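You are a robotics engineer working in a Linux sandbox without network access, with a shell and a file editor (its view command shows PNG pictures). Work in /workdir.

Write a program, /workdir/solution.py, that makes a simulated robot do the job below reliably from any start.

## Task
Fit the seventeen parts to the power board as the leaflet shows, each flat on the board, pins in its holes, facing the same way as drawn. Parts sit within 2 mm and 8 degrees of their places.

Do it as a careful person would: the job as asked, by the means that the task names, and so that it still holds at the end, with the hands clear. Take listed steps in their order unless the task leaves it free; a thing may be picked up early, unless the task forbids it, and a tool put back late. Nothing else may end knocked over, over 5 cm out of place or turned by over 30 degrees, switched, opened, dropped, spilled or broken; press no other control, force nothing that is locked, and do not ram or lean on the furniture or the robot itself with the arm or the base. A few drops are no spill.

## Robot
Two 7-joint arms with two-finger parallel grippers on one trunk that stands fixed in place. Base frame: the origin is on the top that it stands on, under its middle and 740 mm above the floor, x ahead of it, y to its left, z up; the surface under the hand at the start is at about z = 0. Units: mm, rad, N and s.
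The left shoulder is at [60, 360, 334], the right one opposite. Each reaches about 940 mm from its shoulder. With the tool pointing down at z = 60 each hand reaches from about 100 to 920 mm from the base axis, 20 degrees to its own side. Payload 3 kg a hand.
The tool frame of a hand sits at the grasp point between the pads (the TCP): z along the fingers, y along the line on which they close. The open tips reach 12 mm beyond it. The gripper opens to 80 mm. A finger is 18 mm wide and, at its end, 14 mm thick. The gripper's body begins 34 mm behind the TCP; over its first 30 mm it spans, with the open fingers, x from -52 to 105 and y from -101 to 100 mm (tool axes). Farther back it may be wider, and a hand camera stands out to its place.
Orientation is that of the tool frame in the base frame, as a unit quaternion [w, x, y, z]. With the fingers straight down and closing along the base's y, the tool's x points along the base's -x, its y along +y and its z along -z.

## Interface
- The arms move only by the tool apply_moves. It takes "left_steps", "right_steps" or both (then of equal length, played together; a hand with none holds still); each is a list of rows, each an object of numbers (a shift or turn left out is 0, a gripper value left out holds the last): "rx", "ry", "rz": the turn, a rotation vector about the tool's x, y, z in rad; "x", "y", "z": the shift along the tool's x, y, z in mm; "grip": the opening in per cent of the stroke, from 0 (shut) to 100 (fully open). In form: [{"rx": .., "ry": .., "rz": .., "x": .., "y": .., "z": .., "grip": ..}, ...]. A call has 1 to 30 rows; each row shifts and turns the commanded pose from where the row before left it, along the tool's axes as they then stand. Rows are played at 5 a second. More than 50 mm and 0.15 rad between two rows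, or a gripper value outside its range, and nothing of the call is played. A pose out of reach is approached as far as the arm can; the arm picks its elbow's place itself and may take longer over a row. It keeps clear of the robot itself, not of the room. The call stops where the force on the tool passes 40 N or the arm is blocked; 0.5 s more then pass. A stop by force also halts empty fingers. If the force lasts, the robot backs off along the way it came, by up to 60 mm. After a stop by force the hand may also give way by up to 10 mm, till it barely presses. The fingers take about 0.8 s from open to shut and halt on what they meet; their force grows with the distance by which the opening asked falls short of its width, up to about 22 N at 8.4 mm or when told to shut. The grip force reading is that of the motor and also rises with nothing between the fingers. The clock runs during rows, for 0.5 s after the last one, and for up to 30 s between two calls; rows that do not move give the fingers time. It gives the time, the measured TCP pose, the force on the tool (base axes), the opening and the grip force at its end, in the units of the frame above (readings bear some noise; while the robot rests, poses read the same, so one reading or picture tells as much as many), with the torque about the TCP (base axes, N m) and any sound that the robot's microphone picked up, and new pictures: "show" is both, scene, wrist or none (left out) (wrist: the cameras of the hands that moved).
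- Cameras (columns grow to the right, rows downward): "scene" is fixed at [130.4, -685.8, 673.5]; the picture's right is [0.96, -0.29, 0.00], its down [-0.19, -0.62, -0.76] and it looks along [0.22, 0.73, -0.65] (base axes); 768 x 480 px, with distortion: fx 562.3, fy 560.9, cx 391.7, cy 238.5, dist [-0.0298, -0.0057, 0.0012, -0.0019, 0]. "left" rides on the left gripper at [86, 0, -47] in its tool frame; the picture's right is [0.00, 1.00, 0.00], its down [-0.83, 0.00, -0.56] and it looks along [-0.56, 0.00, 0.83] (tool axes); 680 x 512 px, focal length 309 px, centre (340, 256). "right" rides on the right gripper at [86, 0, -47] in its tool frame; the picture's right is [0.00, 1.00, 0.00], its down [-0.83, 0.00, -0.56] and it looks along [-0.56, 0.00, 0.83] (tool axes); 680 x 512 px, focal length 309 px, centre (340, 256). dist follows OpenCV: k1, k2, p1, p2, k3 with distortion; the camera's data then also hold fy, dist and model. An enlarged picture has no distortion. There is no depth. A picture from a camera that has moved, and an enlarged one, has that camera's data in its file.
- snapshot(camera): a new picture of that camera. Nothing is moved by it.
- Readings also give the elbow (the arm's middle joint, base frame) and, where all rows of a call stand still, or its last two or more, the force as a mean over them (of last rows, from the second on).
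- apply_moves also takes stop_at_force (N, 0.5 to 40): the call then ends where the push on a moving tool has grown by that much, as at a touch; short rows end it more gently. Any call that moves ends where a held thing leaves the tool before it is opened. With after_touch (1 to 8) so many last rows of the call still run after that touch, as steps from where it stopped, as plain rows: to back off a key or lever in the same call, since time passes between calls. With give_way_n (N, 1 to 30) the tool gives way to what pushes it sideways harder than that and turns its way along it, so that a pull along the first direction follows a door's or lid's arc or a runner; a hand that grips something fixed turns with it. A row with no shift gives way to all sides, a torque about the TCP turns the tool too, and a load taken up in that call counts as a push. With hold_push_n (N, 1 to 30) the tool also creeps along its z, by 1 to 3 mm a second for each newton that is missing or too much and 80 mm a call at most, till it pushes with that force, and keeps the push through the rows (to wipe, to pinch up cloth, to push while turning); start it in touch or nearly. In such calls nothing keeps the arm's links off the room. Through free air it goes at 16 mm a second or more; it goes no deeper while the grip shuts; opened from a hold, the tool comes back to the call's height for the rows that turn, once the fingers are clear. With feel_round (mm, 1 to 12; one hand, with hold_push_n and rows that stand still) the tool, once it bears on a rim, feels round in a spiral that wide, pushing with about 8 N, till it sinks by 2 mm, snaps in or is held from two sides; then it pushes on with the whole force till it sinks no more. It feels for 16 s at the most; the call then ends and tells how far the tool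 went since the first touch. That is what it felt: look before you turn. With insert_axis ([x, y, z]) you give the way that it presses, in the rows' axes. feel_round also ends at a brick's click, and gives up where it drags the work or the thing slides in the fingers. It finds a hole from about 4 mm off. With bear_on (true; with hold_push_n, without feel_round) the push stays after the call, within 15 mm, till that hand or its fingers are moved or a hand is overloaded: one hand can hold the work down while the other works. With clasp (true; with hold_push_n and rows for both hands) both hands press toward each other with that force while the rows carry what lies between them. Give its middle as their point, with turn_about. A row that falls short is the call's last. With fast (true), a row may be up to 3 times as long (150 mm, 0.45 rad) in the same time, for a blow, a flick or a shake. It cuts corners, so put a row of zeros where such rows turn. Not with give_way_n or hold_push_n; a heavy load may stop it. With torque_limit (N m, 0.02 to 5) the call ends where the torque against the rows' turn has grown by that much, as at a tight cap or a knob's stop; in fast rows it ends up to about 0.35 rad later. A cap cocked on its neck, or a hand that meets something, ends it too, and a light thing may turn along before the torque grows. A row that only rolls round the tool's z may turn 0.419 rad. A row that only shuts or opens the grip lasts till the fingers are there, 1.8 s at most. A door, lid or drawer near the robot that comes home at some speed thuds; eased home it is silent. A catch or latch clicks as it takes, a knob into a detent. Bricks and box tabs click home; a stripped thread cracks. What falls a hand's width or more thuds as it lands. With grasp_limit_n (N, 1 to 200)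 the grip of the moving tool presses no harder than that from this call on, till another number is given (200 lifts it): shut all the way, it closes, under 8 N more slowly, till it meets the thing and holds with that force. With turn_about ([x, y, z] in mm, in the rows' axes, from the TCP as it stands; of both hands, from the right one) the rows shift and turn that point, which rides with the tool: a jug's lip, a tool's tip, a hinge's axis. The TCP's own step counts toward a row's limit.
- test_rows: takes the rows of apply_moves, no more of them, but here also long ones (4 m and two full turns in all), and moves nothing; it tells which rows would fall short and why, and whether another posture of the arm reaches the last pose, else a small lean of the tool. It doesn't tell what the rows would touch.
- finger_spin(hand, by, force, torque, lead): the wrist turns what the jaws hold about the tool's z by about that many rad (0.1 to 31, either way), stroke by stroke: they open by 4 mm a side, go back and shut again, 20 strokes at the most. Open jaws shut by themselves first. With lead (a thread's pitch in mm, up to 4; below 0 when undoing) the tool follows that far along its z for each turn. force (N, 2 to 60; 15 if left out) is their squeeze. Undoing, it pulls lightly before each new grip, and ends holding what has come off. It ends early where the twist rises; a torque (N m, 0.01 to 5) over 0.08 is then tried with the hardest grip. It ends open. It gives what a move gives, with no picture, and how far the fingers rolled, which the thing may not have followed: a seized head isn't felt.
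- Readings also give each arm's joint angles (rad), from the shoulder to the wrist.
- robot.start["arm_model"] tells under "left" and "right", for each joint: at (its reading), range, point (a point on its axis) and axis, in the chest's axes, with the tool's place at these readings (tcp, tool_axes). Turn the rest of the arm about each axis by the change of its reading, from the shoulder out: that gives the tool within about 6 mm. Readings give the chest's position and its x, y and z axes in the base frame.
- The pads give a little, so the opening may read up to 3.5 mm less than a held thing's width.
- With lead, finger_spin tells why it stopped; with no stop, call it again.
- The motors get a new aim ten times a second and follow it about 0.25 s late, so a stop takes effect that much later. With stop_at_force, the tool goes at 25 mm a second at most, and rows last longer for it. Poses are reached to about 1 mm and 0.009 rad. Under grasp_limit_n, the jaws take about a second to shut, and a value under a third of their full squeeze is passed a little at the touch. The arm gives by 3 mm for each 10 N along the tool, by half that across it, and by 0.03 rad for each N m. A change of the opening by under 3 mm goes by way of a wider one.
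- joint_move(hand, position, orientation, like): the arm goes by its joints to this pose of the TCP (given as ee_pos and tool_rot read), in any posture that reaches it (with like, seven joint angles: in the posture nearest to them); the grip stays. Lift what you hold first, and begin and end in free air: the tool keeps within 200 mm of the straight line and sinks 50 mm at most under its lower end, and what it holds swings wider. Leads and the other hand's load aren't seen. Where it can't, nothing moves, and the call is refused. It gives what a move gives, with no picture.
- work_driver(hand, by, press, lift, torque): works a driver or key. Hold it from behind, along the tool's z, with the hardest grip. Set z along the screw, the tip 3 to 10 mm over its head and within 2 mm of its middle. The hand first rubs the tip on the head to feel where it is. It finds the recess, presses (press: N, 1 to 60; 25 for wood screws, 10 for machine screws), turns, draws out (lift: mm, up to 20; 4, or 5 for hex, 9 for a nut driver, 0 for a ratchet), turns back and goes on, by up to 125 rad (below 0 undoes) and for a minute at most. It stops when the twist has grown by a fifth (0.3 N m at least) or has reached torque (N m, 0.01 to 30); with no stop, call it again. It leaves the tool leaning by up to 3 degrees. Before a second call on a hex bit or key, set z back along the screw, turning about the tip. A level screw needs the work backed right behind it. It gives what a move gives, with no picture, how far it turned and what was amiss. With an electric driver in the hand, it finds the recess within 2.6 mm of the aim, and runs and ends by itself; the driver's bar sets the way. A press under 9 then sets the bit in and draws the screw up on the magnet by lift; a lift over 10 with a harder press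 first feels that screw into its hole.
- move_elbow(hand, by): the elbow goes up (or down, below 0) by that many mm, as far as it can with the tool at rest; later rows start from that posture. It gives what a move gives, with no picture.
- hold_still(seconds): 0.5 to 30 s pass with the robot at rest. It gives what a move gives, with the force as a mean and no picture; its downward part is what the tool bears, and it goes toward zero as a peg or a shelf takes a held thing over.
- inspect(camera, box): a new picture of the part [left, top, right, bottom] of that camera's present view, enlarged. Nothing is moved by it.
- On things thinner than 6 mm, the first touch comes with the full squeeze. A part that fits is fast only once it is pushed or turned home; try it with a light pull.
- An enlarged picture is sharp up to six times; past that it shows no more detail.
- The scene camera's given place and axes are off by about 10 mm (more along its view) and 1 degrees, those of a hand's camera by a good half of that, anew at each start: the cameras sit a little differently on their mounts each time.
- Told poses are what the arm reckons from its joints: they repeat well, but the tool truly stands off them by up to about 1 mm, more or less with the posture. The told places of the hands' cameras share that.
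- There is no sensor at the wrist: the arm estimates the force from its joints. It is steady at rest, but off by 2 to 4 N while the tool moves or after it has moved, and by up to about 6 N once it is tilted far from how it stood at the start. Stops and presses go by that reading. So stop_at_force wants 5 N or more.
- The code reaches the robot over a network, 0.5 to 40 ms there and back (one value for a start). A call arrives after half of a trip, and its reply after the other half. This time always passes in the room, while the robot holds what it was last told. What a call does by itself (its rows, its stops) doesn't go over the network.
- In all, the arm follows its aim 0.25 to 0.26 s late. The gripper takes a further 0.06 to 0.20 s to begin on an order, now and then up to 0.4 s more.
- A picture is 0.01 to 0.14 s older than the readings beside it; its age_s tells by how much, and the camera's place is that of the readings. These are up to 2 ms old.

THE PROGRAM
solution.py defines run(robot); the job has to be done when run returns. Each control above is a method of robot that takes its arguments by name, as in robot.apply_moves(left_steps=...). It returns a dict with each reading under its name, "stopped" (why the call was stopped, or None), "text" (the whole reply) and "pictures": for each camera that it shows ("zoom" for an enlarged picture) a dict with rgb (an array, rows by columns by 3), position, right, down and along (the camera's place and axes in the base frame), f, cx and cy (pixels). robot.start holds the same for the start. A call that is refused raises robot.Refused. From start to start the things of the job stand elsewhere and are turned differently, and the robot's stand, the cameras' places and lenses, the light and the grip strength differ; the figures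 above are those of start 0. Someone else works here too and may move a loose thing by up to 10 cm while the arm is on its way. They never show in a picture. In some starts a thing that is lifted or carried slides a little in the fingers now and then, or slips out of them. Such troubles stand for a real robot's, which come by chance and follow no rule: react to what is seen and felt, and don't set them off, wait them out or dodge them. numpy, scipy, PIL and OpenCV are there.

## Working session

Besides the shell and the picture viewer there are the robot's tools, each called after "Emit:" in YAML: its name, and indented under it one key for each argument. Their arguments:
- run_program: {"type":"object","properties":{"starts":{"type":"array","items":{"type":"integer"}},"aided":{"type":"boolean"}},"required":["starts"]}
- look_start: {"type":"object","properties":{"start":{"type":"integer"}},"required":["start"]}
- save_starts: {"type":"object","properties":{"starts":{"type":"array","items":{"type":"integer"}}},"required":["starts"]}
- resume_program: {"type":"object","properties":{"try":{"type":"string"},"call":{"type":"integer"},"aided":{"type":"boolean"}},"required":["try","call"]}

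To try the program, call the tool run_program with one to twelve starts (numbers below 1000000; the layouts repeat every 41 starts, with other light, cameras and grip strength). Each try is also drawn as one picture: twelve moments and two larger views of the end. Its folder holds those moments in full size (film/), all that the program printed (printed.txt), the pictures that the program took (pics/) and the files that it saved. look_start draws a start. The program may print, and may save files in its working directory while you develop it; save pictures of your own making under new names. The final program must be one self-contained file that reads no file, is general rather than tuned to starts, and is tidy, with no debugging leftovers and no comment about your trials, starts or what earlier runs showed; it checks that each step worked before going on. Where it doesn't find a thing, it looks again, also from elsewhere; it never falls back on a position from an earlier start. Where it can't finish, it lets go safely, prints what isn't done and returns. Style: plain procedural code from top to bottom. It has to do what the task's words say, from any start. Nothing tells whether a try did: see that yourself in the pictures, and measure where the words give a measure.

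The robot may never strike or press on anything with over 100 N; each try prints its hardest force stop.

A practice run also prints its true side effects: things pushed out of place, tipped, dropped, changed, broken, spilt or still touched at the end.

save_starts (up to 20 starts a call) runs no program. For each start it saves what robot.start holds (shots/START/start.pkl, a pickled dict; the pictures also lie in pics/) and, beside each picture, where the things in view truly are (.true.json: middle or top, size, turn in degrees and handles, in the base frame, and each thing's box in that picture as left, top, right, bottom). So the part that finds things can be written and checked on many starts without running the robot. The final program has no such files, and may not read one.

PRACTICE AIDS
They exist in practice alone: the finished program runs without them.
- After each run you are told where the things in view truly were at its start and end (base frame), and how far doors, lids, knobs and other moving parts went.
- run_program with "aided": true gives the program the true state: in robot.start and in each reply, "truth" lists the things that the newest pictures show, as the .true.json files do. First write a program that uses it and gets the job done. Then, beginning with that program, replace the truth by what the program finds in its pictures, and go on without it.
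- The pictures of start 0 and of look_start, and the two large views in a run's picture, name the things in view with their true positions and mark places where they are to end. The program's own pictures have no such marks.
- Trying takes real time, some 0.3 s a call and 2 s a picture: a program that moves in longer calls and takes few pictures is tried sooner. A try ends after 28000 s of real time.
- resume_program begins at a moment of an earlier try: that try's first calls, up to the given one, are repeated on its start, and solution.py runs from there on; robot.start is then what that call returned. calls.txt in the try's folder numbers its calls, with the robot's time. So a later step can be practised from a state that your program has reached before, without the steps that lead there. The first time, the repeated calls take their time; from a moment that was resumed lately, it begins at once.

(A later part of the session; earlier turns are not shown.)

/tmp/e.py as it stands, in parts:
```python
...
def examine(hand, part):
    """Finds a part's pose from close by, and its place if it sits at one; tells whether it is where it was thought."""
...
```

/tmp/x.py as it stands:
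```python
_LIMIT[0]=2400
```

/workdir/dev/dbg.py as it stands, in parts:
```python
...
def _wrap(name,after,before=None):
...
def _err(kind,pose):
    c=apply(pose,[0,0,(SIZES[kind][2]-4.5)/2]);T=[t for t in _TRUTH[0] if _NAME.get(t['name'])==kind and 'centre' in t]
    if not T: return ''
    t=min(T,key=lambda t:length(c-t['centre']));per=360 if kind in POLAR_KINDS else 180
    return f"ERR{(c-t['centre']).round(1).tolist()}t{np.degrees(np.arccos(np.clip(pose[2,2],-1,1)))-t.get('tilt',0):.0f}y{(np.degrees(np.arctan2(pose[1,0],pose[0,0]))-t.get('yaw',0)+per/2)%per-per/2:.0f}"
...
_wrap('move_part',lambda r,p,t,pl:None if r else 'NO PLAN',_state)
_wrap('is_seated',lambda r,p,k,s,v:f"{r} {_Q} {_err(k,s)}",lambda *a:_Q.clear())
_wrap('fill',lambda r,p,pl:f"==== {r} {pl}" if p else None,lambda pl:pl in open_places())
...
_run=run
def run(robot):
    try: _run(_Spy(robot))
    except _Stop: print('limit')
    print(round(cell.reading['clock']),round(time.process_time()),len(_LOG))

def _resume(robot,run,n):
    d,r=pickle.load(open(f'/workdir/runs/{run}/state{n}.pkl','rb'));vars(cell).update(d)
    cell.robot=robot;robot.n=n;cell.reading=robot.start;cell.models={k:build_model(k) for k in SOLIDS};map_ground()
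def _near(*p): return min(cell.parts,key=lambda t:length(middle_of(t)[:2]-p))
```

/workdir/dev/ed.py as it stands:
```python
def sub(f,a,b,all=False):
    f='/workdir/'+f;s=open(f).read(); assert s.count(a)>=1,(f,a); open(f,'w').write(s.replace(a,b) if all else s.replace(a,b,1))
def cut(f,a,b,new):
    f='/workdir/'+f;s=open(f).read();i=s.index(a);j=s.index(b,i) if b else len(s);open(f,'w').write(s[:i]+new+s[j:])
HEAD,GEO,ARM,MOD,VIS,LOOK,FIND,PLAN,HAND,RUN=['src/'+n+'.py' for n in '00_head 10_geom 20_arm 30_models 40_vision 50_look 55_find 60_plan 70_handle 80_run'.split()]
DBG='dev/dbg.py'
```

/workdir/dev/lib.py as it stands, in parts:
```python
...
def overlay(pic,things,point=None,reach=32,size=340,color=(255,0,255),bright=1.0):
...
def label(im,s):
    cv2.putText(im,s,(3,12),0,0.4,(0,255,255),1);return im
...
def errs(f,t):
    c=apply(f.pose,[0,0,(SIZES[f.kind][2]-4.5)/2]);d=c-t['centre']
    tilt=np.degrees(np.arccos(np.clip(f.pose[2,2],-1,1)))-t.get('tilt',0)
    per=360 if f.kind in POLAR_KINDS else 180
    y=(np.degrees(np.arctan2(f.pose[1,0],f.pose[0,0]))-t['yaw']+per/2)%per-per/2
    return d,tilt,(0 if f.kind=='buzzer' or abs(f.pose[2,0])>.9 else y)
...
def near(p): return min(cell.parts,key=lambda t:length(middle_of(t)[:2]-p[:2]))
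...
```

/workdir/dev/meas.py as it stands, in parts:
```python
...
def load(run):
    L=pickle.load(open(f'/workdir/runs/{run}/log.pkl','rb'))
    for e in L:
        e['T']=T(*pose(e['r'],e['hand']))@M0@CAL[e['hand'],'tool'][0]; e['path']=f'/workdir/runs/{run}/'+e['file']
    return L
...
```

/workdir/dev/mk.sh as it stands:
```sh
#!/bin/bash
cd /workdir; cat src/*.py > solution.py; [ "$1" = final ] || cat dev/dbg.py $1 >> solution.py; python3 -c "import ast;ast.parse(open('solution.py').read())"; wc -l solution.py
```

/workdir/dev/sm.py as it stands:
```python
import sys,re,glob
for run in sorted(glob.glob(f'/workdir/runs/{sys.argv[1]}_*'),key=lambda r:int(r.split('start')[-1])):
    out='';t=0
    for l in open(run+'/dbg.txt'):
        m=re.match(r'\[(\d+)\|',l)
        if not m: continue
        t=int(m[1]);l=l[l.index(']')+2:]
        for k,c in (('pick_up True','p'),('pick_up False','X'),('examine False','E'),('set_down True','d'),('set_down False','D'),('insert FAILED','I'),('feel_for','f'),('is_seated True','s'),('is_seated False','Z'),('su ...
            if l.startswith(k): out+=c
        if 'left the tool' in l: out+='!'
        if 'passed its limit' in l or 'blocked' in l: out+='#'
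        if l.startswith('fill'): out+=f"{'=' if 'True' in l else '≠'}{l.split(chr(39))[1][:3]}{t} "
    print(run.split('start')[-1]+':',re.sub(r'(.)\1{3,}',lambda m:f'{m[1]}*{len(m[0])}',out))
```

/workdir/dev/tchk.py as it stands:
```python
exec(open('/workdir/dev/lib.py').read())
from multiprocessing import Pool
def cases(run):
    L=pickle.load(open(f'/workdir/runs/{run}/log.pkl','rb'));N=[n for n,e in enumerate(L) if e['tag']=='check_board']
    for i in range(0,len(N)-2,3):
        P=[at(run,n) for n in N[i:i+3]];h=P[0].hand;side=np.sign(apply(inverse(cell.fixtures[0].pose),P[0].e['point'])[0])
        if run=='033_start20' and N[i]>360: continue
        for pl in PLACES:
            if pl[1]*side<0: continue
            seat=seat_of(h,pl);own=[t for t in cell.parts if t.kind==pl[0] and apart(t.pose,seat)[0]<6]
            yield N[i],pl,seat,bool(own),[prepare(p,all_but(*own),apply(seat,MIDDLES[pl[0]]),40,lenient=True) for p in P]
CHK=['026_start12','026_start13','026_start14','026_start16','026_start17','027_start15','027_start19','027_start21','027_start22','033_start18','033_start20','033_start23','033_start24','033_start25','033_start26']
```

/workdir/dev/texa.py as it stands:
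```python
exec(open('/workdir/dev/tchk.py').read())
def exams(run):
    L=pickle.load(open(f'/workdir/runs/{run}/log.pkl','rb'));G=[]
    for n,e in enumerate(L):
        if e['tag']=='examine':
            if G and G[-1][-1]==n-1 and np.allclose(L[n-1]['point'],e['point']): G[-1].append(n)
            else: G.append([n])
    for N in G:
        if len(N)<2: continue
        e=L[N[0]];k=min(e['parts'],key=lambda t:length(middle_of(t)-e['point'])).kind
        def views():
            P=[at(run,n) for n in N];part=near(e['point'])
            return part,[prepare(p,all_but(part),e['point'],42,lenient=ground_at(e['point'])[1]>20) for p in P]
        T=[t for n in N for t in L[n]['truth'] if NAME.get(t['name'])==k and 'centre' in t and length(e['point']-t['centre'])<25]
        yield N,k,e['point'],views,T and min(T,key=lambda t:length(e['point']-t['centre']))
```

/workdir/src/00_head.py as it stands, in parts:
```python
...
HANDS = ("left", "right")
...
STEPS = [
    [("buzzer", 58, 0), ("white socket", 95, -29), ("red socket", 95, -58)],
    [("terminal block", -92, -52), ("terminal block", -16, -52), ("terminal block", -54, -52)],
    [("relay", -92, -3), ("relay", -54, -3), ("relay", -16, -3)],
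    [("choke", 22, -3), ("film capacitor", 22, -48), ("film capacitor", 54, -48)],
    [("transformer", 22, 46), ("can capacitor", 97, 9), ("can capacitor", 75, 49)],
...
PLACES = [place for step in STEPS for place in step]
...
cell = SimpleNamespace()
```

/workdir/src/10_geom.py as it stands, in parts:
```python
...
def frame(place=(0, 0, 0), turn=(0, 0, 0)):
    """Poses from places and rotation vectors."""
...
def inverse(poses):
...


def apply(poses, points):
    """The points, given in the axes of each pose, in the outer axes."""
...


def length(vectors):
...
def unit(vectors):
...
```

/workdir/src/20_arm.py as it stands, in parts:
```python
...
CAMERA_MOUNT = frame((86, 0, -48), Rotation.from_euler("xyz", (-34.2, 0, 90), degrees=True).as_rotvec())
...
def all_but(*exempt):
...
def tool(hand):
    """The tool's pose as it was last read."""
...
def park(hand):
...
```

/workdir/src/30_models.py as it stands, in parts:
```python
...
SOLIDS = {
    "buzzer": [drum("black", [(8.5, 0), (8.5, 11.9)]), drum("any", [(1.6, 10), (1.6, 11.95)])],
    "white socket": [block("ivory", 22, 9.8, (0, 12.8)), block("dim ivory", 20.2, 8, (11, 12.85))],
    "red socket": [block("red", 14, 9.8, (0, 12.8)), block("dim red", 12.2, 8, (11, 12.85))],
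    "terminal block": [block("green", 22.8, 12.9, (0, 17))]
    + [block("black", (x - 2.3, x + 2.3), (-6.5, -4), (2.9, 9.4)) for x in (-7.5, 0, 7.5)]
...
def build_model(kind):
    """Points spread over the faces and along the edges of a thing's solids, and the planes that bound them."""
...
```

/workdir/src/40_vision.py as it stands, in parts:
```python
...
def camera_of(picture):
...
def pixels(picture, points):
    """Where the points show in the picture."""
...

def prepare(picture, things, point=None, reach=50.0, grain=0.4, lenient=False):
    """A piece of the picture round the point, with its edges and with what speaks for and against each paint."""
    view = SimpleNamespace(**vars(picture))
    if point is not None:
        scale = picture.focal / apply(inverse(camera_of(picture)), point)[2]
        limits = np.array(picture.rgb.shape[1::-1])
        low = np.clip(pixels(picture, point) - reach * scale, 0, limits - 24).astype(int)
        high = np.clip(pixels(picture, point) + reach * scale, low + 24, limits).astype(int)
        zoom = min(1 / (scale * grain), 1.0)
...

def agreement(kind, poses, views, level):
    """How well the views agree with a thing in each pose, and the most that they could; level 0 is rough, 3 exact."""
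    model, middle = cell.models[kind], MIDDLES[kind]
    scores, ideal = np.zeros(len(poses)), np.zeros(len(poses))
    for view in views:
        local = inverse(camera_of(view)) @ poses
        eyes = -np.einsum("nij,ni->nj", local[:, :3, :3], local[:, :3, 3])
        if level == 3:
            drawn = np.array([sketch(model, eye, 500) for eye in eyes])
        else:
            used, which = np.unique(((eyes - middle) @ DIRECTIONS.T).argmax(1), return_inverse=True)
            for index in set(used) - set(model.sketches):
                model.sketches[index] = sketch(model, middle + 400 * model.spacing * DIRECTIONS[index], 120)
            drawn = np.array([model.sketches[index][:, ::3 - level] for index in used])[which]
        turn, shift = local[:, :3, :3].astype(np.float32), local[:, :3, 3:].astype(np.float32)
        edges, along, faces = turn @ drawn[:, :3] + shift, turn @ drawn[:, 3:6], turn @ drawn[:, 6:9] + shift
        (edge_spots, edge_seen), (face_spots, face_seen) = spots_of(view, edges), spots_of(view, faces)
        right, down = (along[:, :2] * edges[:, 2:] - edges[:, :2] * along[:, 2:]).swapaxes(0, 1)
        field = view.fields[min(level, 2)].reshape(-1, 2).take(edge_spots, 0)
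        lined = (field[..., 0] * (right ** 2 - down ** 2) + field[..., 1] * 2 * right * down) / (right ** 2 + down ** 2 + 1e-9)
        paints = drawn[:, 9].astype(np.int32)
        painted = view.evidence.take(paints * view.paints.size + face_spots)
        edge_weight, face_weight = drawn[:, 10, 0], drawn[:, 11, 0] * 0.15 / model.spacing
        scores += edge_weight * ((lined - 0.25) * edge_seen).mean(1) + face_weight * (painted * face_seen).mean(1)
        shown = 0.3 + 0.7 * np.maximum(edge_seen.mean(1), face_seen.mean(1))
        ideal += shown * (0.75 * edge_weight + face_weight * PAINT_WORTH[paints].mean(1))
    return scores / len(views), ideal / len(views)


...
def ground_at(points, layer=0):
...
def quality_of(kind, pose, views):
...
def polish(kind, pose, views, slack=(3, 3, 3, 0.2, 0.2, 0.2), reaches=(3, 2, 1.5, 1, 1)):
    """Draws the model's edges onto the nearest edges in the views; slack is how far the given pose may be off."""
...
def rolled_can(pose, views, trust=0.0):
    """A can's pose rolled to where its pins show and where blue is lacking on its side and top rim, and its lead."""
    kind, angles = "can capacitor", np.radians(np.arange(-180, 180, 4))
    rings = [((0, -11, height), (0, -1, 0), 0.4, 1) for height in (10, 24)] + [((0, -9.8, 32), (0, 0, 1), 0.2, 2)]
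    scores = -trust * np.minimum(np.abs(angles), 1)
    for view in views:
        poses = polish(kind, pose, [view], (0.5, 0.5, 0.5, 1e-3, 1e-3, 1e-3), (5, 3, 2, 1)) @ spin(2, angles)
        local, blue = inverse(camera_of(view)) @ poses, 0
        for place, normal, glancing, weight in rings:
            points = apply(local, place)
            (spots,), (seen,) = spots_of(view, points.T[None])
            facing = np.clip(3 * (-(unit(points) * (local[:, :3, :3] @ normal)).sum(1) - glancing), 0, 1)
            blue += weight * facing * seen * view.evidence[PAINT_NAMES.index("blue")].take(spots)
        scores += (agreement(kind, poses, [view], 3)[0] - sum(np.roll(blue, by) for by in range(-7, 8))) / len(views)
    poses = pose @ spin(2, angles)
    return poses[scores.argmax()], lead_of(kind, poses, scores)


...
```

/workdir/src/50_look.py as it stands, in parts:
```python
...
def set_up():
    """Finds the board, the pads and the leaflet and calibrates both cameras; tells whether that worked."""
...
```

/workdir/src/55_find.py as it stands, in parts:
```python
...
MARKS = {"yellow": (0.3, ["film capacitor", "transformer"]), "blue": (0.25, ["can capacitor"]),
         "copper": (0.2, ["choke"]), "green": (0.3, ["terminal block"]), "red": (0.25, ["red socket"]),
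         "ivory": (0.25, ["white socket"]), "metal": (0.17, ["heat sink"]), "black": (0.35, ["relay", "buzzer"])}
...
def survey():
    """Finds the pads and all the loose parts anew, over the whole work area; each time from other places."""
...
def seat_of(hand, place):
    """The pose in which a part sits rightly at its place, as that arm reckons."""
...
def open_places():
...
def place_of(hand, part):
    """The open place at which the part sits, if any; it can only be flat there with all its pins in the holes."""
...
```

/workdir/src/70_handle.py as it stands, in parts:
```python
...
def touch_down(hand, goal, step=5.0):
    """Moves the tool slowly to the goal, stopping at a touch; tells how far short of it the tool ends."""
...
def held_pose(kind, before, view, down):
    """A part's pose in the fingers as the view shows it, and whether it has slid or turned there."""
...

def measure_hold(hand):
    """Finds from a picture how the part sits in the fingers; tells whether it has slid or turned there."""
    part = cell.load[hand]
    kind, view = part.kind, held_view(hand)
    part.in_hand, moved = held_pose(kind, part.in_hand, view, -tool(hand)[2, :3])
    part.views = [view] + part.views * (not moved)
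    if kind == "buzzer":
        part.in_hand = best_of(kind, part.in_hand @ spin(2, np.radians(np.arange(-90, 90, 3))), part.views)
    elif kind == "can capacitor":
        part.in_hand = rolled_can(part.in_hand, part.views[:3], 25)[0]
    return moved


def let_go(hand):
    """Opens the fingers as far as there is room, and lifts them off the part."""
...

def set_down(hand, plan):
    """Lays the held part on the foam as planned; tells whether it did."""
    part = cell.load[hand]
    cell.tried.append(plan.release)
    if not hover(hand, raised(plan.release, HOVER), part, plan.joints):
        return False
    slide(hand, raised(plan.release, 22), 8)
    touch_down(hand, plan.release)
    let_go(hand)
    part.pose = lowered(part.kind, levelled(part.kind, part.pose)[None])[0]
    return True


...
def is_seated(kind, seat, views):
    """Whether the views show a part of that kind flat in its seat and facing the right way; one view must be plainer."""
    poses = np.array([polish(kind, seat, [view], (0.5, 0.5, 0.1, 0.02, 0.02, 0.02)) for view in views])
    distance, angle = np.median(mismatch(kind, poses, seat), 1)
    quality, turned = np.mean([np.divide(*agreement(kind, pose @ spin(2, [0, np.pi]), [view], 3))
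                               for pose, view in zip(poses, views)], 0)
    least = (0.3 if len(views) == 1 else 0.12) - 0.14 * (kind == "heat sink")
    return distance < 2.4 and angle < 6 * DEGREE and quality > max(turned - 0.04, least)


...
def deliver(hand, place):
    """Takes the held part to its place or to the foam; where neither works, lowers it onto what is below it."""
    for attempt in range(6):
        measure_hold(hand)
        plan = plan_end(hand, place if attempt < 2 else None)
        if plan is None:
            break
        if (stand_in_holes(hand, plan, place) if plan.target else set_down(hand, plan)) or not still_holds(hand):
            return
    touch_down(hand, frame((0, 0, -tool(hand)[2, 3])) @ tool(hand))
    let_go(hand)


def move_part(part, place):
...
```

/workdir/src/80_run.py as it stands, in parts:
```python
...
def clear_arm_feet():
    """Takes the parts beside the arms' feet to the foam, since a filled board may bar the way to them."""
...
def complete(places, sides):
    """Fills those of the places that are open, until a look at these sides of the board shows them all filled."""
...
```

```bash
cd /workdir; cat > /tmp/t3.py <<'E'
exec(open('/workdir/dev/texa.py').read())
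s=open('/tmp/src_bak7/40_vision.py').read();exec(s[s.index('def prepare'):s.index('def agreement')].replace('def prepare','def old_prepare'))
def one(run):
    out=[];c=[0,0,0,0];H=[]
    for n,pl,seat,there,V in cases(run):
        ok=is_seated(pl[0],seat,V);c[0]+=1
        if ok!=there: out.append(f"{run} chk {n} {pl} there {there} ok {ok}")
    L=pickle.load(open(f'/workdir/runs/{run}/log.pkl','rb'))
    for n,e in enumerate(L):
        if e['tag']=='measure_hold' and e['load'][0] in('heat sink','can capacitor','terminal block'):
            p=at(run,n);k,ih=e['load'];r=[]
            T=[t for t in e['truth'] if NAME.get(t['name'])==k and 'centre' in t and length(e['point']-t['centre'])<25]
            if not T: continue
            for f in (old_prepare,prepare):
                v=f(p,all_but(None),e['point'],40,.3,True);v.tool=np.eye(4);cell.random=np.random.default_rng(0)
                pose,mv=held_pose(k,ih,v,-p.tool[2,:3]);d=errs(SimpleNamespace(kind=k,pose=p.tool@pose),T[0])[0]
                r+=[length(d),mv,quality_of(k,pose,[v])]
            H.append((k,r))
            if r[1]!=r[4] or abs(r[0]-r[3])>.4: out.append(f"{run} held {n} {k} {np.round(r,2)}")
    return out,H
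O=Pool(2).map(one,CHK,1)
for o,H in O: print(*o,sep='\n',end='\n' if o else '')
H=sum([o[1] for o in O],[])
for k in('heat sink','can capacitor','terminal block'):
    A=np.array([r for kk,r in H if kk==k],float);print(k,len(A),A.mean(0),A.max(0),A.min(0))
E
time python3 /tmp/t3.py
cat > /tmp/t4.py <<'E'
exec(open('/workdir/dev/texa.py').read())
def one(run):
    global look,find_pads_near,look_again
    out=[];find_pads_near=look_again=lambda *a:None
    for N,k,pt,views,t in exams(run):
        P=[at(run,n) for n in N];part=near(pt)
        if ground_at(pt)[1]<=20 or pt[2]<26: continue
        for q in cell.parts: q.place=None
        part.laid=1;part.quality=.5;it=iter(P);look=lambda *a:next(it,None);cell.refuted=[]
        pre=place_of(P[0].hand,part);r=examine(P[0].hand,part)
        out.append(f"{run} {N} {k} pre {pre} -> {r} {part.place} q{part.quality:.2f} truth {t and (t['centre'],t['yaw'],t.get('tilt'))}")
    return out
for o in Pool(2).map(one,CHK,1): print(*o,sep='\n',end='\n' if o else '')
E
time python3 /tmp/t4.py
```

```text
heat sink 118 [1.16 0.03 0.47 1.16 0.03 0.47] [4.32 1.   0.75 4.32 1.   0.75] [0.12 0.   0.19 0.12 0.   0.27]
can capacitor 142 [0.91 0.04 0.57 0.91 0.04 0.57] [3.35 1.   0.79 3.35 1.   0.79] [0.14 0.   0.   0.14 0.   0.  ]
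terminal block 251 [1.02 0.06 0.52 1.02 0.06 0.52] [3.89 1.   0.74 3.89 1.   0.74] [ 0.18  0.   -0.12  0.18  0.   -0.12]
026_start12 [227, 228, 229, 230] heat sink pre ('heat sink', -88, 48) -> True ('heat sink', -88, 48) q0.48 truth ([363.0, 8.0, 41.0], -89.0, 0)
026_start13 [155, 156] relay pre ('relay', -16, -3) -> True ('relay', -16, -3) q0.57 truth ([312.0, -114.0, 30.0], -90.0, 0)
026_start13 [259, 260, 261, 262] heat sink pre ('heat sink', -34, 48) -> True ('heat sink', -34, 48) q0.36 truth ([363.0, -96.0, 41.0], -90.0, 0)
026_start16 [225, 226] choke pre ('choke', 22, -3) -> True ('choke', 22, -3) q0.47 truth ([312.0, -102.0, 35.0], -90.0, 0)
026_start17 [125, 126] relay pre ('relay', -92, -3) -> True ('relay', -92, -3) q0.54 truth ([312.0, -38.0, 30.0], -90.0, 0)
027_start15 [162, 163] relay pre ('relay', -92, -3) -> True ('relay', -92, -3) q0.53 truth ([312.0, -188.0, 30.0], -90.0, 0)
027_start15 [172, 173] relay pre ('relay', -54, -3) -> True ('relay', -54, -3) q0.53 truth ([312.0, -226.0, 30.0], -90.0, 0)
027_start15 [195, 196] relay pre ('relay', -16, -3) -> True ('relay', -16, -3) q0.66 truth ([312.0, -264.0, 30.0], -90.0, 0)
027_start19 [166, 167] film capacitor pre ('film capacitor', 22, -48) -> True ('film capacitor', 22, -48) q0.72 truth ([267.0, -2.0, 32.0], 90.0, 0)
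027_start21 [89, 90] terminal block pre ('terminal block', -92, -52) -> True ('terminal block', -92, -52) q0.70 truth ([263.0, 112.0, 30.0], -89.0, 0)
027_start22 [154, 155, 156] terminal block pre ('terminal block', -92, -52) -> True ('terminal block', -92, -52) q0.68 truth ([263.0, 112.0, 30.0], -90.0, 0)
033_start20 [72, 73] red socket pre ('red socket', 95, -58) -> True ('red socket', 95, -58) q0.51 truth []
033_start20 [170, 171] terminal block pre ('terminal block', -16, -52) -> True ('terminal block', -16, -52) q0.50 truth ([263.0, -364.0, 30.0], -90.0, 0)
033_start20 [172, 173, 174, 175] terminal block pre ('terminal block', -54, -52) -> True ('terminal block', -54, -52) q0.42 truth ([263.0, -326.0, 30.0], -90.0, 0)
033_start20 [176, 177] terminal block pre ('terminal block', -92, -52) -> True ('terminal block', -92, -52) q0.52 truth ([263.0, -288.0, 30.0], -89.0, 0)
033_start20 [178, 179] relay pre ('relay', -92, -3) -> True ('relay', -92, -3) q0.44 truth ([312.0, -288.0, 30.0], -90.0, 0)
033_start20 [180, 181, 182, 183] terminal block pre None -> True ('terminal block', -16, -52) q0.46 truth ([263.0, -364.0, 30.0], -90.0, 0)
033_start20 [184, 185, 186, 187] terminal block pre ('terminal block', -92, -52) -> True None q0.37 truth ([263.0, -288.0, 30.0], -89.0, 0)
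033_start20 [189, 190, 191, 192] terminal block pre ('terminal block', -92, -52) -> True ('terminal block', -92, -52) q0.72 truth ([263.0, -288.0, 30.0], -89.0, 0)
033_start20 [193, 194] relay pre ('relay', -92, -3) -> True ('relay', -92, -3) q0.61 truth ([312.0, -288.0, 30.0], -90.0, 0)
033_start20 [243, 244] choke pre ('choke', 22, -3) -> True ('choke', 22, -3) q0.27 truth ([312.0, -402.0, 35.0], -89.0, 0)
033_start20 [286, 287] can capacitor pre ('can capacitor', 75, 49) -> True ('can capacitor', 75, 49) q0.50 truth ([364.0, -455.0, 38.0], -90.0, 0)
033_start20 [291, 292] transformer pre ('transformer', 22, 46) -> True ('transformer', 22, 46) q0.43 truth ([361.0, -402.0, 37.0], -90.0, 0)
033_start20 [293, 294] can capacitor pre ('can capacitor', 75, 49) -> True ('can capacitor', 75, 49) q0.41 truth ([364.0, -455.0, 38.0], -90.0, 0)
033_start20 [295, 296] can capacitor pre ('can capacitor', 97, 9) -> True ('can capacitor', 97, 9) q0.42 truth ([324.0, -477.0, 38.0], -89.0, 0)
033_start20 [297, 298, 299] choke pre ('choke', 22, -3) -> True ('choke', 22, -3) q0.33 truth ([312.0, -402.0, 35.0], -89.0, 0)
033_start20 [328, 329, 330, 331] terminal block pre ('terminal block', -16, -52) -> True ('terminal block', -16, -52) q0.58 truth ([263.0, -364.0, 30.0], -90.0, 0)
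033_start20 [332, 333, 334] terminal block pre ('terminal block', -92, -52) -> True ('terminal block', -92, -52) q0.57 truth ([263.0, -288.0, 30.0], -89.0, 0)
033_start20 [335, 336, 337, 338] heat sink pre ('heat sink', -88, 48) -> True ('heat sink', -88, 48) q0.33 truth ([363.0, -292.0, 41.0], -90.0, 0)
033_start20 [339, 340] heat sink pre ('heat sink', -34, 48) -> True ('heat sink', -34, 48) q0.39 truth ([363.0, -346.0, 41.0], -90.0, 0)
033_start20 [341, 342] relay pre ('relay', -92, -3) -> True ('relay', -92, -3) q0.62 truth ([312.0, -288.0, 30.0], -90.0, 0)
033_start20 [346, 347] transformer pre ('transformer', 22, 46) -> True ('transformer', 22, 46) q0.44 truth ([361.0, -402.0, 37.0], -90.0, 0)
033_start20 [348, 349] can capacitor pre ('can capacitor', 75, 49) -> True ('can capacitor', 75, 49) q0.50 truth ([364.0, -455.0, 38.0], -90.0, 0)
033_start20 [350, 351] can capacitor pre ('can capacitor', 97, 9) -> True ('can capacitor', 97, 9) q0.49 truth ([324.0, -477.0, 38.0], -89.0, 0)
033_start20 [352, 353, 354] red socket pre ('red socket', 95, -58) -> True ('red socket', 95, -58) q0.48 truth []
033_start20 [355, 356] choke pre ('choke', 22, -3) -> True ('choke', 22, -3) q0.30 truth ([312.0, -402.0, 35.0], -89.0, 0)
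033_start20 [357, 358, 359] red socket pre ('red socket', 95, -58) -> True ('red socket', 95, -58) q0.52 truth []
033_start20 [360, 361] terminal block pre ('terminal block', -92, -52) -> True None q0.44 truth ([263.0, -288.0, 30.0], -89.0, 0)
033_start20 [369, 370] relay pre ('relay', -92, -3) -> True ('relay', -92, -3) q0.59 truth ([312.0, -288.0, 30.0], -90.0, 0)
033_start20 [380, 381] heat sink pre ('heat sink', -88, 48) -> True None q0.20 truth ([363.0, -292.0, 41.0], -90.0, 0)
033_start20 [387, 388] can capacitor pre ('can capacitor', 75, 49) -> True ('can capacitor', 75, 49) q0.50 truth ([364.0, -455.0, 38.0], -90.0, 0)
033_start20 [389, 390] can capacitor pre ('can capacitor', 97, 9) -> True ('can capacitor', 97, 9) q0.36 truth ([324.0, -477.0, 38.0], -89.0, 0)
033_start20 [391, 392, 393] choke pre ('choke', 22, -3) -> True ('choke', 22, -3) q0.32 truth ([312.0, -402.0, 35.0], -89.0, 0)
033_start20 [394, 395] can capacitor pre ('can capacitor', 75, 49) -> True ('can capacitor', 75, 49) q0.50 truth ([364.0, -455.0, 38.0], -90.0, 0)
033_start23 [153, 154] relay pre ('relay', -92, -3) -> True ('relay', -92, -3) q0.52 truth ([312.0, 112.0, 30.0], -90.0, 0)
033_start24 [170, 171] relay pre ('relay', -16, -3) -> True ('relay', -16, -3) q0.48 truth ([312.0, 36.0, 30.0], -90.0, 0)
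real	2m51.695s
user	5m18.949s
sys	0m3.293s

real	1m13.464s
user	1m33.740s
sys	0m0.761s
```

```bash
cd /workdir; cat > /tmp/t5.py <<'E'
exec(open('/workdir/dev/texa.py').read())
ims=[]
for run,ns in (('033_start20',[184,185,186,187,360,361]),('027_start21',[89,90]),('027_start22',[154,155,156]),('033_start20',[380])):
    for n in ns:
        p=at(run,n);pt=p.e['point'];v=prepare(p,all_but(near(pt)),pt,42,lenient=True)
        ims.append(label(overlay(p,[],pt,24,250),f'{run} {n}'))
        pl=min(PLACES,key=lambda pl:length(seat_of(p.hand,pl)[:3,3]-pt))
        if pl[0]!='terminal block': continue
        pose=polish(pl[0],seat_of(p.hand,pl),[v],(1,1,.1,.02,.02,.02),(5,4,3,2,1,1))
        eye=apply(inverse(pose),camera_of(v)[:3,3])
        if eye[1]<-20:
            hsv=cv2.cvtColor(cv2.GaussianBlur(v.colours,(0,0),.7),cv2.COLOR_RGB2HSV)
            f=lambda q:hsv[tuple(np.round(pixels(v,apply(pose,np.array(q,float)))).astype(int)[::-1])]
            print(n,unit(eye),'open',f((0,-6.5,6)),'wall',f((3.75,-6.5,6)),'above',f((0,-6.5,13)))
cv2.imwrite('/tmp/m.png',np.vstack([np.hstack(ims[i:i+4]) for i in(0,4,8)]))
E
python3 /tmp/t5.py
```

```text
187 [-0.42 -0.41  0.81] open [144.5    0.21   1.32] wall [147.86   0.36   1.04] above [126.31   0.48   0.74]
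90 [-0.4  -0.45  0.8 ] open [19.71  0.03  0.34] wall [126.41   0.55   1.13] above [126.56   0.56   1.26]
155 [ 0.41 -0.23  0.88] open [118.75   0.15   0.45] wall [127.76   0.47   1.1 ] above [127.95   0.5    1.23]
156 [ 0.14 -0.59  0.79] open [75.27  0.05  0.3 ] wall [126.7    0.56   1.02] above [126.02   0.56   1.12]
```

View /tmp/m.png

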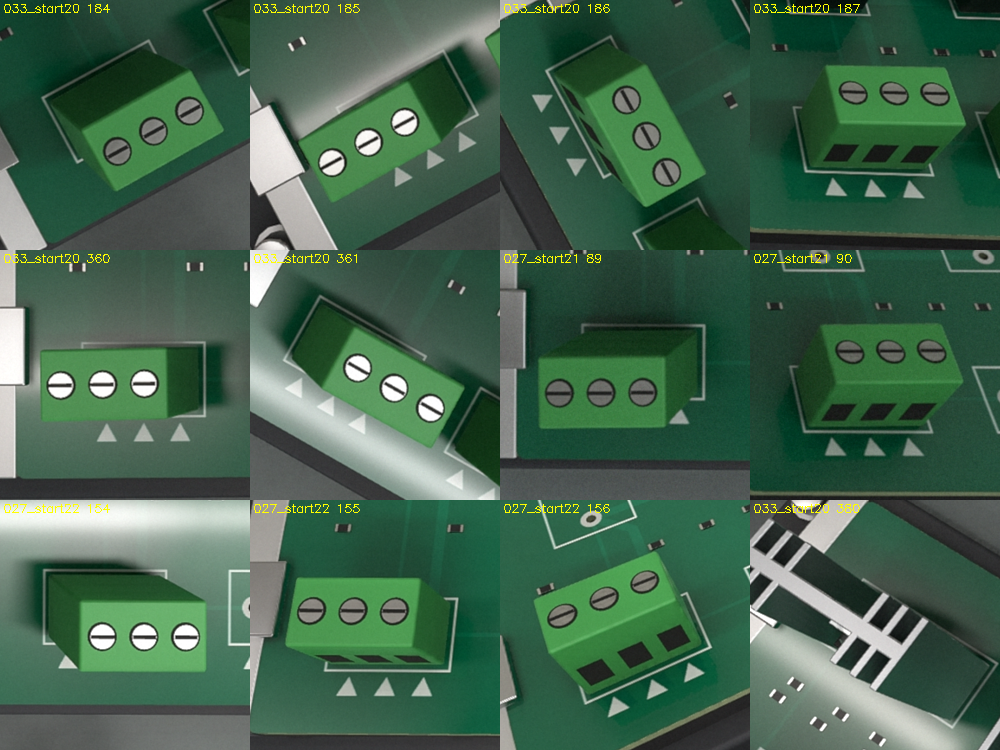

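```bash
cd /workdir; cat > /tmp/e.py <<'E'
exec(open('/workdir/dev/ed.py').read())
sub(HAND,'''def set_down(hand, plan):''','''def abandon(hand):
    """Lowers the held part onto whatever is below it, and lets it go there."""
    touch_down(hand, frame((0, 0, -tool(hand)[2, 3])) @ tool(hand))
    let_go(hand)


def set_down(hand, plan):''')
sub(HAND,'''            return
    touch_down(hand, frame((0, 0, -tool(hand)[2, 3])) @ tool(hand))
    let_go(hand)
''','''            return
    abandon(hand)
''')
s=open(RUN).read()
s=s[:s.index('def run(robot):')]+'''def run(robot):
    vars(cell).update(robot=robot, reading=robot.start, random=np.random.default_rng(0), wall=610,
                      models={kind: build_model(kind) for kind in SOLIDS}, fixtures=[], parts=[], refuted=[], tried=[],
                      mounts=dict.fromkeys(HANDS, CAMERA_MOUNT), tints={}, boards={}, load=dict.fromkeys(HANDS),
                      barred={hand: [] for hand in HANDS})
    cell.aim = {hand: tool(hand) for hand in HANDS}
    try:
        if set_up():
            survey()
            clear_arm_feet()
            for step in STEPS[:-1]:
                complete(PLACES[:PLACES.index(step[-1]) + 1], [np.sign(step[0][1])])
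            complete(PLACES, [-1, 1])
        else:
            print("The board's holes were not found.")
    except robot.Refused as refusal:
        print(f"Gave up, since a call was refused: {refusal}")
    for hand in HANDS:
        if cell.load[hand]:
            abandon(hand)
        park(hand)
    left = [f"{kind} at ({x}, {y})" for kind, x, y in open_places()]
    print("Not fitted: " + ", ".join(left) if left else "All seventeen parts are fitted.")
'''
open(RUN,'w').write(s)
sub(DBG,'''_wrap('is_seated',lambda r,p,k,s,v:f"{r} {_Q} {_err(k,s)}",lambda *a:_Q.clear())''','''_wrap('is_seated',lambda r,p,k,s,v:f"{r} {k[:6]} {np.mean([quality_of(k,polish(k,s,[w],(.5,.5,.1,.02,.02,.02)),[w]) for w in v]):.2f} {_err(k,s)}")''')
E
python3 /tmp/e.py; echo "_LIMIT[0]=2600" > /tmp/x.py; dev/mk.sh /tmp/x.py
```

```text
2257 solution.py
```

Emit:
run_program:
  starts: [20,27,28,29,30,52]
  aided: true

```text
start 20: the program ran to its end; ended at 1678 s after 1361 calls; force stops 0; side effects: none; picture: runs/034_start20/film.png
truly, at the start (base frame, mm): heat sink middle [348.0, 13.0, 7.0], turned 161.0 degrees; transformer middle [192.0, -281.0, 13.0], turned 88.0 degrees; striped relay middle [233.0, -199.0, 8.0], turned 174.0 degrees; striped relay middle [260.0, -26.0, 11.0], turned -19.0 degrees; striped relay middle [429.0, -114.0, 11.0], turned -124.0 degrees; terminal block middle [408.0, -255.0, 7.0], turned -180.0 degrees; terminal block middle [187.0, -409.0, 7.0], turned -127.0 degrees; can capacitor middle [180.0, -651.0, 11.0], turned -22.0 degrees; can capacitor middle [380.0, -748.0, 11.0], turned 0.0 degrees; ring choke middle [210.0, -629.0, 15.0], turned 137.0 degrees; film capacitor middle [412.0, -562.0, 6.0], turned -38.0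 degrees; film capacitor middle [320.0, -730.0, 26.0], turned -163.0 degrees; round buzzer middle [419.0, -476.0, 8.0], turned -136.0 degrees; wide white socket middle [304.0, -533.0, 9.0], turned -128.0 degrees; small red socket middle [415.0, -663.0, 5.0], turned 86.0 degrees; pink kitting pad middle [331.0, -132.0, 9.0], turned -93.0 degrees
truly, at the end (base frame, mm): heat sink middle [363.0, -346.0, 41.0], turned -90.0 degrees; heat sink middle [363.0, -292.0, 41.0], turned -90.0 degrees; transformer middle [361.0, -402.0, 37.0], turned -90.0 degrees; striped relay middle [312.0, -364.0, 30.0], turned -90.0 degrees; striped relay middle [312.0, -288.0, 30.0], turned -90.0 degrees; striped relay middle [312.0, -326.0, 30.0], turned -90.0 degrees; terminal block middle [263.0, -364.0, 30.0], turned -90.0 degrees; terminal block middle [263.0, -326.0, 30.0], turned -90.0 degrees; terminal block middle [263.0, -288.0, 30.0], turned -90.0 degrees; can capacitor middle [364.0, -455.0, 38.0], turned -90.0 degrees; can capacitor middle [324.0, -477.0, 38.0], turned -92.0 degrees; ring choke middle [312.0, -402.0, 35.0], turned -90.0 degrees; film capacitor middle [267.0, -434.0, 32.0], turned 90.0 degrees; film capacitor middle [267.0, -402.0, 32.0], turned -90.0 degrees; round buzzer middle [315.0, -438.0, 28.0], turned -87.0 degrees; wide white socket middle [286.0, -475.0, 28.0], turned 90.0 degrees
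All seventeen parts are fitted.
1678 219 330

start 27: the program ran to its end; ended at 1428 s after 1157 calls; force stops 0; side effects: none; picture: runs/034_start27/film.png
truly, at the start (base frame, mm): heat sink middle [354.0, 282.0, 13.0], turned 90.0 degrees; heat sink middle [352.0, 512.0, 7.0], turned 165.0 degrees; transformer middle [433.0, 498.0, 18.0], turned 108.0 degrees; striped relay middle [186.0, 147.0, 11.0], turned -178.0 degrees; striped relay middle [294.0, 500.0, 11.0], turned -170.0 degrees; terminal block middle [442.0, 354.0, 7.0], turned -127.0 degrees; terminal block middle [426.0, 191.0, 11.0], turned 94.0 degrees; terminal block middle [247.0, 289.0, 9.0], turned 0.0 degrees; can capacitor middle [186.0, -185.0, 11.0], turned -168.0 degrees; can capacitor middle [160.0, -91.0, 11.0], turned -156.0 degrees; ring choke middle [440.0, -132.0, 15.0], turned -41.0 degrees; film capacitor middle [201.0, 98.0, 6.0], turned -172.0 degrees; film capacitor middle [389.0, -280.0, 6.0], turned -156.0 degrees; round buzzer middle [407.0, 107.0, 8.0], turned 70.0 degrees; wide white socket middle [219.0, -49.0, 9.0], turned 2.0 degrees; small red socket middle [353.0, -28.0, 9.0], turned 103.0 degrees
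truly, at the end (base frame, mm): heat sink middle [363.0, 208.0, 41.0], turned -89.0 degrees; heat sink middle [363.0, 154.0, 41.0], turned -90.0 degrees; transformer middle [361.0, 98.0, 37.0], turned -90.0 degrees; striped relay middle [312.0, 174.0, 30.0], turned -90.0 degrees; striped relay middle [312.0, 136.0, 30.0], turned -90.0 degrees; striped relay middle [312.0, 212.0, 30.0], turned -90.0 degrees; terminal block middle [263.0, 136.0, 30.0], turned -90.0 degrees; terminal block middle [263.0, 174.0, 30.0], turned -90.0 degrees; terminal block middle [263.0, 212.0, 30.0], turned -90.0 degrees; can capacitor middle [324.0, 23.0, 38.0], turned -90.0 degrees; can capacitor middle [364.0, 45.0, 38.0], turned -91.0 degrees; ring choke middle [312.0, 98.0, 35.0], turned -90.0 degrees; film capacitor middle [267.0, 66.0, 32.0], turned 90.0 degrees; film capacitor middle [267.0, 98.0, 32.0], turned -90.0 degrees; round buzzer middle [315.0, 62.0, 28.0], turned 90.0 degrees; wide white socket middle [286.0, 25.0, 28.0], turned 90.0 degrees
All seventeen parts are fitted.
1428 143 258

start 28: the program ran to its end; ended at 1552 s after 1235 calls; force stops 0; side effects: none; picture: runs/034_start28/film.png
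truly, at the start (base frame, mm): heat sink middle [294.0, -98.0, 7.0], turned -29.0 degrees; heat sink middle [412.0, -435.0, 7.0], turned -177.0 degrees; transformer middle [191.0, -257.0, 18.0], turned -113.0 degrees; striped relay middle [242.0, -121.0, 15.0], turned 6.0 degrees; striped relay middle [191.0, -341.0, 11.0], turned -27.0 degrees; striped relay middle [408.0, -119.0, 11.0], turned -64.0 degrees; terminal block middle [214.0, -92.0, 7.0], turned -96.0 degrees; terminal block middle [415.0, -488.0, 7.0], turned 91.0 degrees; terminal block middle [205.0, -434.0, 7.0], turned -157.0 degrees; can capacitor middle [157.0, -684.0, 11.0], turned -108.0 degrees; can capacitor middle [213.0, -701.0, 17.0], turned 150.0 degrees; ring choke middle [294.0, -879.0, 15.0], turned 89.0 degrees; film capacitor middle [219.0, -806.0, 6.0], turned 69.0 degrees; film capacitor middle [175.0, -602.0, 6.0], turned -47.0 degrees; round buzzer middle [369.0, -792.0, 22.0], turned -90.0 degrees; wide white socket middle [409.0, -708.0, 9.0], turned 57.0 degrees
truly, at the end (base frame, mm): heat sink middle [363.0, -392.0, 41.0], turned -90.0 degrees; heat sink middle [363.0, -446.0, 41.0], turned -90.0 degrees; transformer middle [361.0, -502.0, 37.0], turned -90.0 degrees; striped relay middle [312.0, -464.0, 30.0], turned -90.0 degrees; striped relay middle [312.0, -388.0, 30.0], turned -90.0 degrees; striped relay middle [312.0, -426.0, 30.0], turned -90.0 degrees; terminal block middle [263.0, -388.0, 30.0], turned -90.0 degrees; terminal block middle [263.0, -426.0, 30.0], turned -90.0 degrees; terminal block middle [263.0, -464.0, 30.0], turned -90.0 degrees; can capacitor middle [364.0, -555.0, 38.0], turned -90.0 degrees; can capacitor middle [324.0, -577.0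, 38.0], turned -87.0 degrees; ring choke middle [312.0, -502.0, 35.0], turned 90.0 degrees; film capacitor middle [267.0, -502.0, 32.0], turned -90.0 degrees; film capacitor middle [267.0, -534.0, 32.0], turned 90.0 degrees; round buzzer middle [315.0, -538.0, 28.0], turned 91.0 degrees; wide white socket middle [286.0, -575.0, 28.0], turned -90.0 degrees
All seventeen parts are fitted.
1552 163 291

start 29: the program ran to its end; ended at 1362 s after 1120 calls; force stops 0; side effects: none; picture: runs/034_start29/film.png
truly, at the start (base frame, mm): heat sink middle [201.0, 101.0, 7.0], turned 6.0 degrees; heat sink middle [411.0, 309.0, 17.0], turned -125.0 degrees; transformer middle [192.0, 344.0, 18.0], turned -156.0 degrees; striped relay middle [231.0, 191.0, 11.0], turned 33.0 degrees; striped relay middle [203.0, 264.0, 11.0], turned 163.0 degrees; striped relay middle [423.0, 120.0, 11.0], turned -29.0 degrees; terminal block middle [298.0, 185.0, 9.0], turned 160.0 degrees; terminal block middle [414.0, 211.0, 7.0], turned 74.0 degrees; terminal block middle [181.0, 53.0, 7.0], turned -61.0 degrees; can capacitor middle [405.0, 46.0, 17.0], turned 29.0 degrees; can capacitor middle [285.0, -141.0, 11.0], turned 154.0 degrees; ring choke middle [336.0, -375.0, 15.0], turned 18.0 degrees; film capacitor middle [185.0, -258.0, 6.0], turned -73.0 degrees; film capacitor middle [239.0, -128.0, 12.0], turned 82.0 degrees; round buzzer middle [413.0, -221.0, 8.0], turned -173.0 degrees; wide white socket middle [298.0, -269.0, 23.0], turned 135.0 degrees
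truly, at the end (base frame, mm): heat sink middle [363.0, 108.0, 41.0], turned -89.0 degrees; heat sink middle [363.0, 54.0, 41.0], turned -89.0 degrees; transformer middle [361.0, -2.0, 37.0], turned -90.0 degrees; striped relay middle [312.0, 112.0, 30.0], turned -90.0 degrees; striped relay middle [312.0, 36.0, 30.0], turned -90.0 degrees; striped relay middle [312.0, 74.0, 30.0], turned -90.0 degrees; terminal block middle [263.0, 74.0, 30.0], turned -90.0 degrees; terminal block middle [263.0, 36.0, 30.0], turned -90.0 degrees; terminal block middle [263.0, 112.0, 30.0], turned -90.0 degrees; can capacitor middle [324.0, -77.0, 38.0], turned -89.0 degrees; can capacitor middle [364.0, -55.0, 38.0], turned -93.0 degrees; ring choke middle [312.0, -2.0, 35.0], turned 90.0 degrees; film capacitor middle [267.0, -34.0, 32.0], turned -90.0 degrees; film capacitor middle [267.0, -2.0, 32.0], turned 90.0 degrees; round buzzer middle [315.0, -38.0, 28.0], turned 93.0 degrees; wide white socket middle [286.0, -75.0, 28.0], turned 90.0 degrees
All seventeen parts are fitted.
1362 162 266

start 30: the program ran to its end; ended at 1746 s after 1427 calls; force stops 0; side effects: none; picture: runs/034_start30/film.png
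truly, at the start (base frame, mm): heat sink middle [430.0, 526.0, 7.0], turned 176.0 degrees; heat sink middle [215.0, 232.0, 17.0], turned 98.0 degrees; striped relay middle [386.0, 357.0, 11.0], turned 100.0 degrees; striped relay middle [267.0, 530.0, 11.0], turned -51.0 degrees; striped relay middle [213.0, 91.0, 11.0], turned -127.0 degrees; terminal block middle [322.0, 526.0, 7.0], turned 122.0 degrees; terminal block middle [428.0, 449.0, 7.0], turned -22.0 degrees; terminal block middle [283.0, 283.0, 7.0], turned 95.0 degrees; can capacitor middle [236.0, -269.0, 11.0], turned -167.0 degrees; can capacitor middle [354.0, -59.0, 11.0], turned 111.0 degrees; ring choke middle [406.0, 89.0, 15.0], turned 88.0 degrees; film capacitor middle [186.0, -259.0, 6.0], turned -121.0 degrees; film capacitor middle [201.0, -30.0, 6.0], turned -139.0 degrees; round buzzer middle [266.0, -281.0, 9.0], turned 162.0 degrees; wide white socket middle [413.0, -156.0, 9.0], turned -159.0 degrees; small red socket middle [189.0, 142.0, 5.0], turned 88.0 degrees
truly, at the end (base frame, mm): heat sink middle [363.0, 154.0, 41.0], turned -90.0 degrees; heat sink middle [363.0, 208.0, 41.0], turned -90.0 degrees; transformer middle [361.0, 98.0, 37.0], turned -90.0 degrees; striped relay middle [312.0, 174.0, 30.0], turned -90.0 degrees; striped relay middle [312.0, 212.0, 30.0], turned -90.0 degrees; striped relay middle [312.0, 136.0, 30.0], turned -90.0 degrees; terminal block middle [263.0, 174.0, 30.0], turned -90.0 degrees; terminal block middle [263.0, 136.0, 30.0], turned -90.0 degrees; terminal block middle [263.0, 212.0, 30.0], turned -89.0 degrees; can capacitor middle [324.0, 23.0, 38.0], turned -93.0 degrees; can capacitor middle [364.0, 45.0, 38.0], turned -91.0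 degrees; ring choke middle [312.0, 98.0, 35.0], turned 90.0 degrees; film capacitor middle [267.0, 98.0, 32.0], turned -90.0 degrees; film capacitor middle [267.0, 66.0, 32.0], turned -90.0 degrees; round buzzer middle [315.0, 62.0, 28.0], turned -93.0 degrees; wide white socket middle [286.0, 25.0, 28.0], turned -90.0 degrees
All seventeen parts are fitted.
1746 242 322

start 52: the program ran to its end; ended at 1568 s after 1244 calls; force stops 0; side effects: none; picture: runs/034_start52/film.png
truly, at the start (base frame, mm): heat sink middle [208.0, -232.0, 7.0], turned 42.0 degrees; heat sink middle [427.0, -130.0, 7.0], turned 28.0 degrees; transformer middle [197.0, -335.0, 18.0], turned 22.0 degrees; striped relay middle [322.0, -34.0, 24.0], turned 27.0 degrees; striped relay middle [465.0, -116.0, 11.0], turned -27.0 degrees; terminal block middle [411.0, -369.0, 7.0], turned 106.0 degrees; terminal block middle [341.0, -222.0, 7.0], turned -174.0 degrees; can capacitor middle [207.0, -522.0, 11.0], turned 61.0 degrees; can capacitor middle [167.0, -424.0, 11.0], turned -15.0 degrees; ring choke middle [176.0, -682.0, 15.0], turned -15.0 degrees; film capacitor middle [173.0, -630.0, 6.0], turned -66.0 degrees; film capacitor middle [463.0, -633.0, 6.0], turned 140.0 degrees; round buzzer middle [353.0, -756.0, 8.0], turned 117.0 degrees; wide white socket middle [393.0, -755.0, 9.0], turned 81.0 degrees; small red socket middle [230.0, -665.0, 5.0], turned -30.0 degrees; leaflet middle [587.0, -374.0, 133.0], turned -92.0 degrees
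truly, at the end (base frame, mm): heat sink middle [363.0, -292.0, 41.0], turned -89.0 degrees; heat sink middle [363.0, -346.0, 41.0], turned -90.0 degrees; transformer middle [361.0, -402.0, 37.0], turned -90.0 degrees; striped relay middle [312.0, -364.0, 30.0], turned -90.0 degrees; striped relay middle [312.0, -288.0, 30.0], turned -90.0 degrees; striped relay middle [312.0, -326.0, 30.0], turned -90.0 degrees; terminal block middle [263.0, -364.0, 30.0], turned -90.0 degrees; terminal block middle [263.0, -326.0, 30.0], turned -90.0 degrees; terminal block middle [263.0, -288.0, 30.0], turned -90.0 degrees; can capacitor middle [364.0, -455.0, 38.0], turned -91.0 degrees; can capacitor middle [324.0, -477.0, 38.0], turned -91.0 degrees; ring choke middle [312.0, -402.0, 35.0], turned -90.0 degrees; film capacitor middle [267.0, -402.0, 32.0], turned -90.0 degrees; film capacitor middle [267.0, -434.0, 32.0], turned 90.0 degrees; round buzzer middle [315.0, -438.0, 28.0], turned 87.0 degrees; wide white socket middle [286.0, -475.0, 28.0], turned -90.0 degrees
All seventeen parts are fitted.
1568 175 285
```

```bash
cd /workdir; python3 dev/sm.py 034; ls runs/034_start27/film | head -30; ls *.png dev/*.png /tmp/*.png 2>/dev/null | head -40; ls runs/002_start1 runs/003_start0 runs/004_start0| head -60
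```

```text
20: Vpsps=buz250 pfs=whi298 psps=red369 sssps=ter412 pdpsps=ter524 pdpsps=ter637 sssps=rel685 ps=rel719 pdpZ=rel813 s*6XpRRhVI=cho1006 Xhpsps=fil1151 pdps=fil1228 s*6pdpdps=tra1343 ps=can1393 pdps=can1468 s*9psps=hea1549 p!Dpsps=hea1648 s*17
27: Vps=buz204 pdps=whi276 pdps=red366 ssspsps=ter452 pdps=ter558 pdpsps=ter679 sssps=rel733 ps=rel776 pRRs=rel825 s*6ps=cho870 pdps=fil947 pdps=fil1019 s*6ps=tra1079 psps=can1156 pdps=can1245 s*9pdps=hea1350 ps=hea1399 s*17
28: VpfhZ!Xhhpfffs=buz387 pdpdps=whi494 XEps=red569 ssspZ=ter645 pdpsps=ter748 pdpsps=ter851 sssps=rel893 ps=rel933 pdpsps=rel1042 s*6ps=cho1090 ps=fil1135 pdps=fil1206 s*6ps=tra1257 ps=can1302 ps=can1352 s*9pdps=hea1450 pdps=hea1527 s*17
29: Vpsps=buz243 hhps=whi286 pdps=red361 ssspdpRs=ter459 pdpspfs=ter578 psps=ter650 sssps=rel702 pZ=rel743 pRs=rel789 s*6ps=cho842 ps=fil878 pdps=fil960 s*6ps=tra996 ps=can1040 pdpfs=can1152 s*9Xpdpfs=hea1295 ps=hea1337 s*17
30: VEVpdpdpfs=buz381 pdXEps=whi490 pdps=red565 ssspdps=ter663 pdpfs=ter758 pdpsps=ter868 sssps=rel914 ps=rel955 ps=rel996 s*6ps=cho1041 pdps=fil1123 pdps=fil1202 s*6ps=tra1268 pdpfs=can1363 psps=can1434 s*9pdpfsps=hea1576 pdpfhspfs=hea1722 s*17
52: VpdpRRdpfs=buz280 pdps=whi356 pdps=red435 ssspdpsps=ter564 pdpsps=ter684 pdpsps=ter808 ssspZ=rel876 ps=rel924 ps=rel960 s*6pRs=cho1010 pRs=fil1051 ps=fil1104 s*6ps=tra1164 pIfsps=can1266 pdps=can1345 s*9XpRRdps=hea1472 psps=hea1543 s*17
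00_0s.png
01_44s.png
02_84s.png
03_162s.png
04_230s.png
05_356s.png
06_495s.png
07_712s.png
08_832s.png
09_1023s.png
10_1195s.png
11_1428s.png
/tmp/a.png
/tmp/b.png
/tmp/c.png
/tmp/m.png
/tmp/m1.png
/tmp/m2.png
/tmp/m3.png
/tmp/n.png
runs/002_start1:
pics

runs/003_start0:
calls.txt
film
film.png
pics
printed.txt
solution.py

runs/004_start0:
calls.txt
film
film.png
log.pkl
pics
printed.txt
solution.py
v000_grip.png
v001_grip.png
v002_grip.png
v003_grip.png
v004_grip.png
v005_grip.png
v006_grip.png
v007_grip.png
v008_grip.png
v009_grip.png
```

View /workdir/runs/034_start27/film.png

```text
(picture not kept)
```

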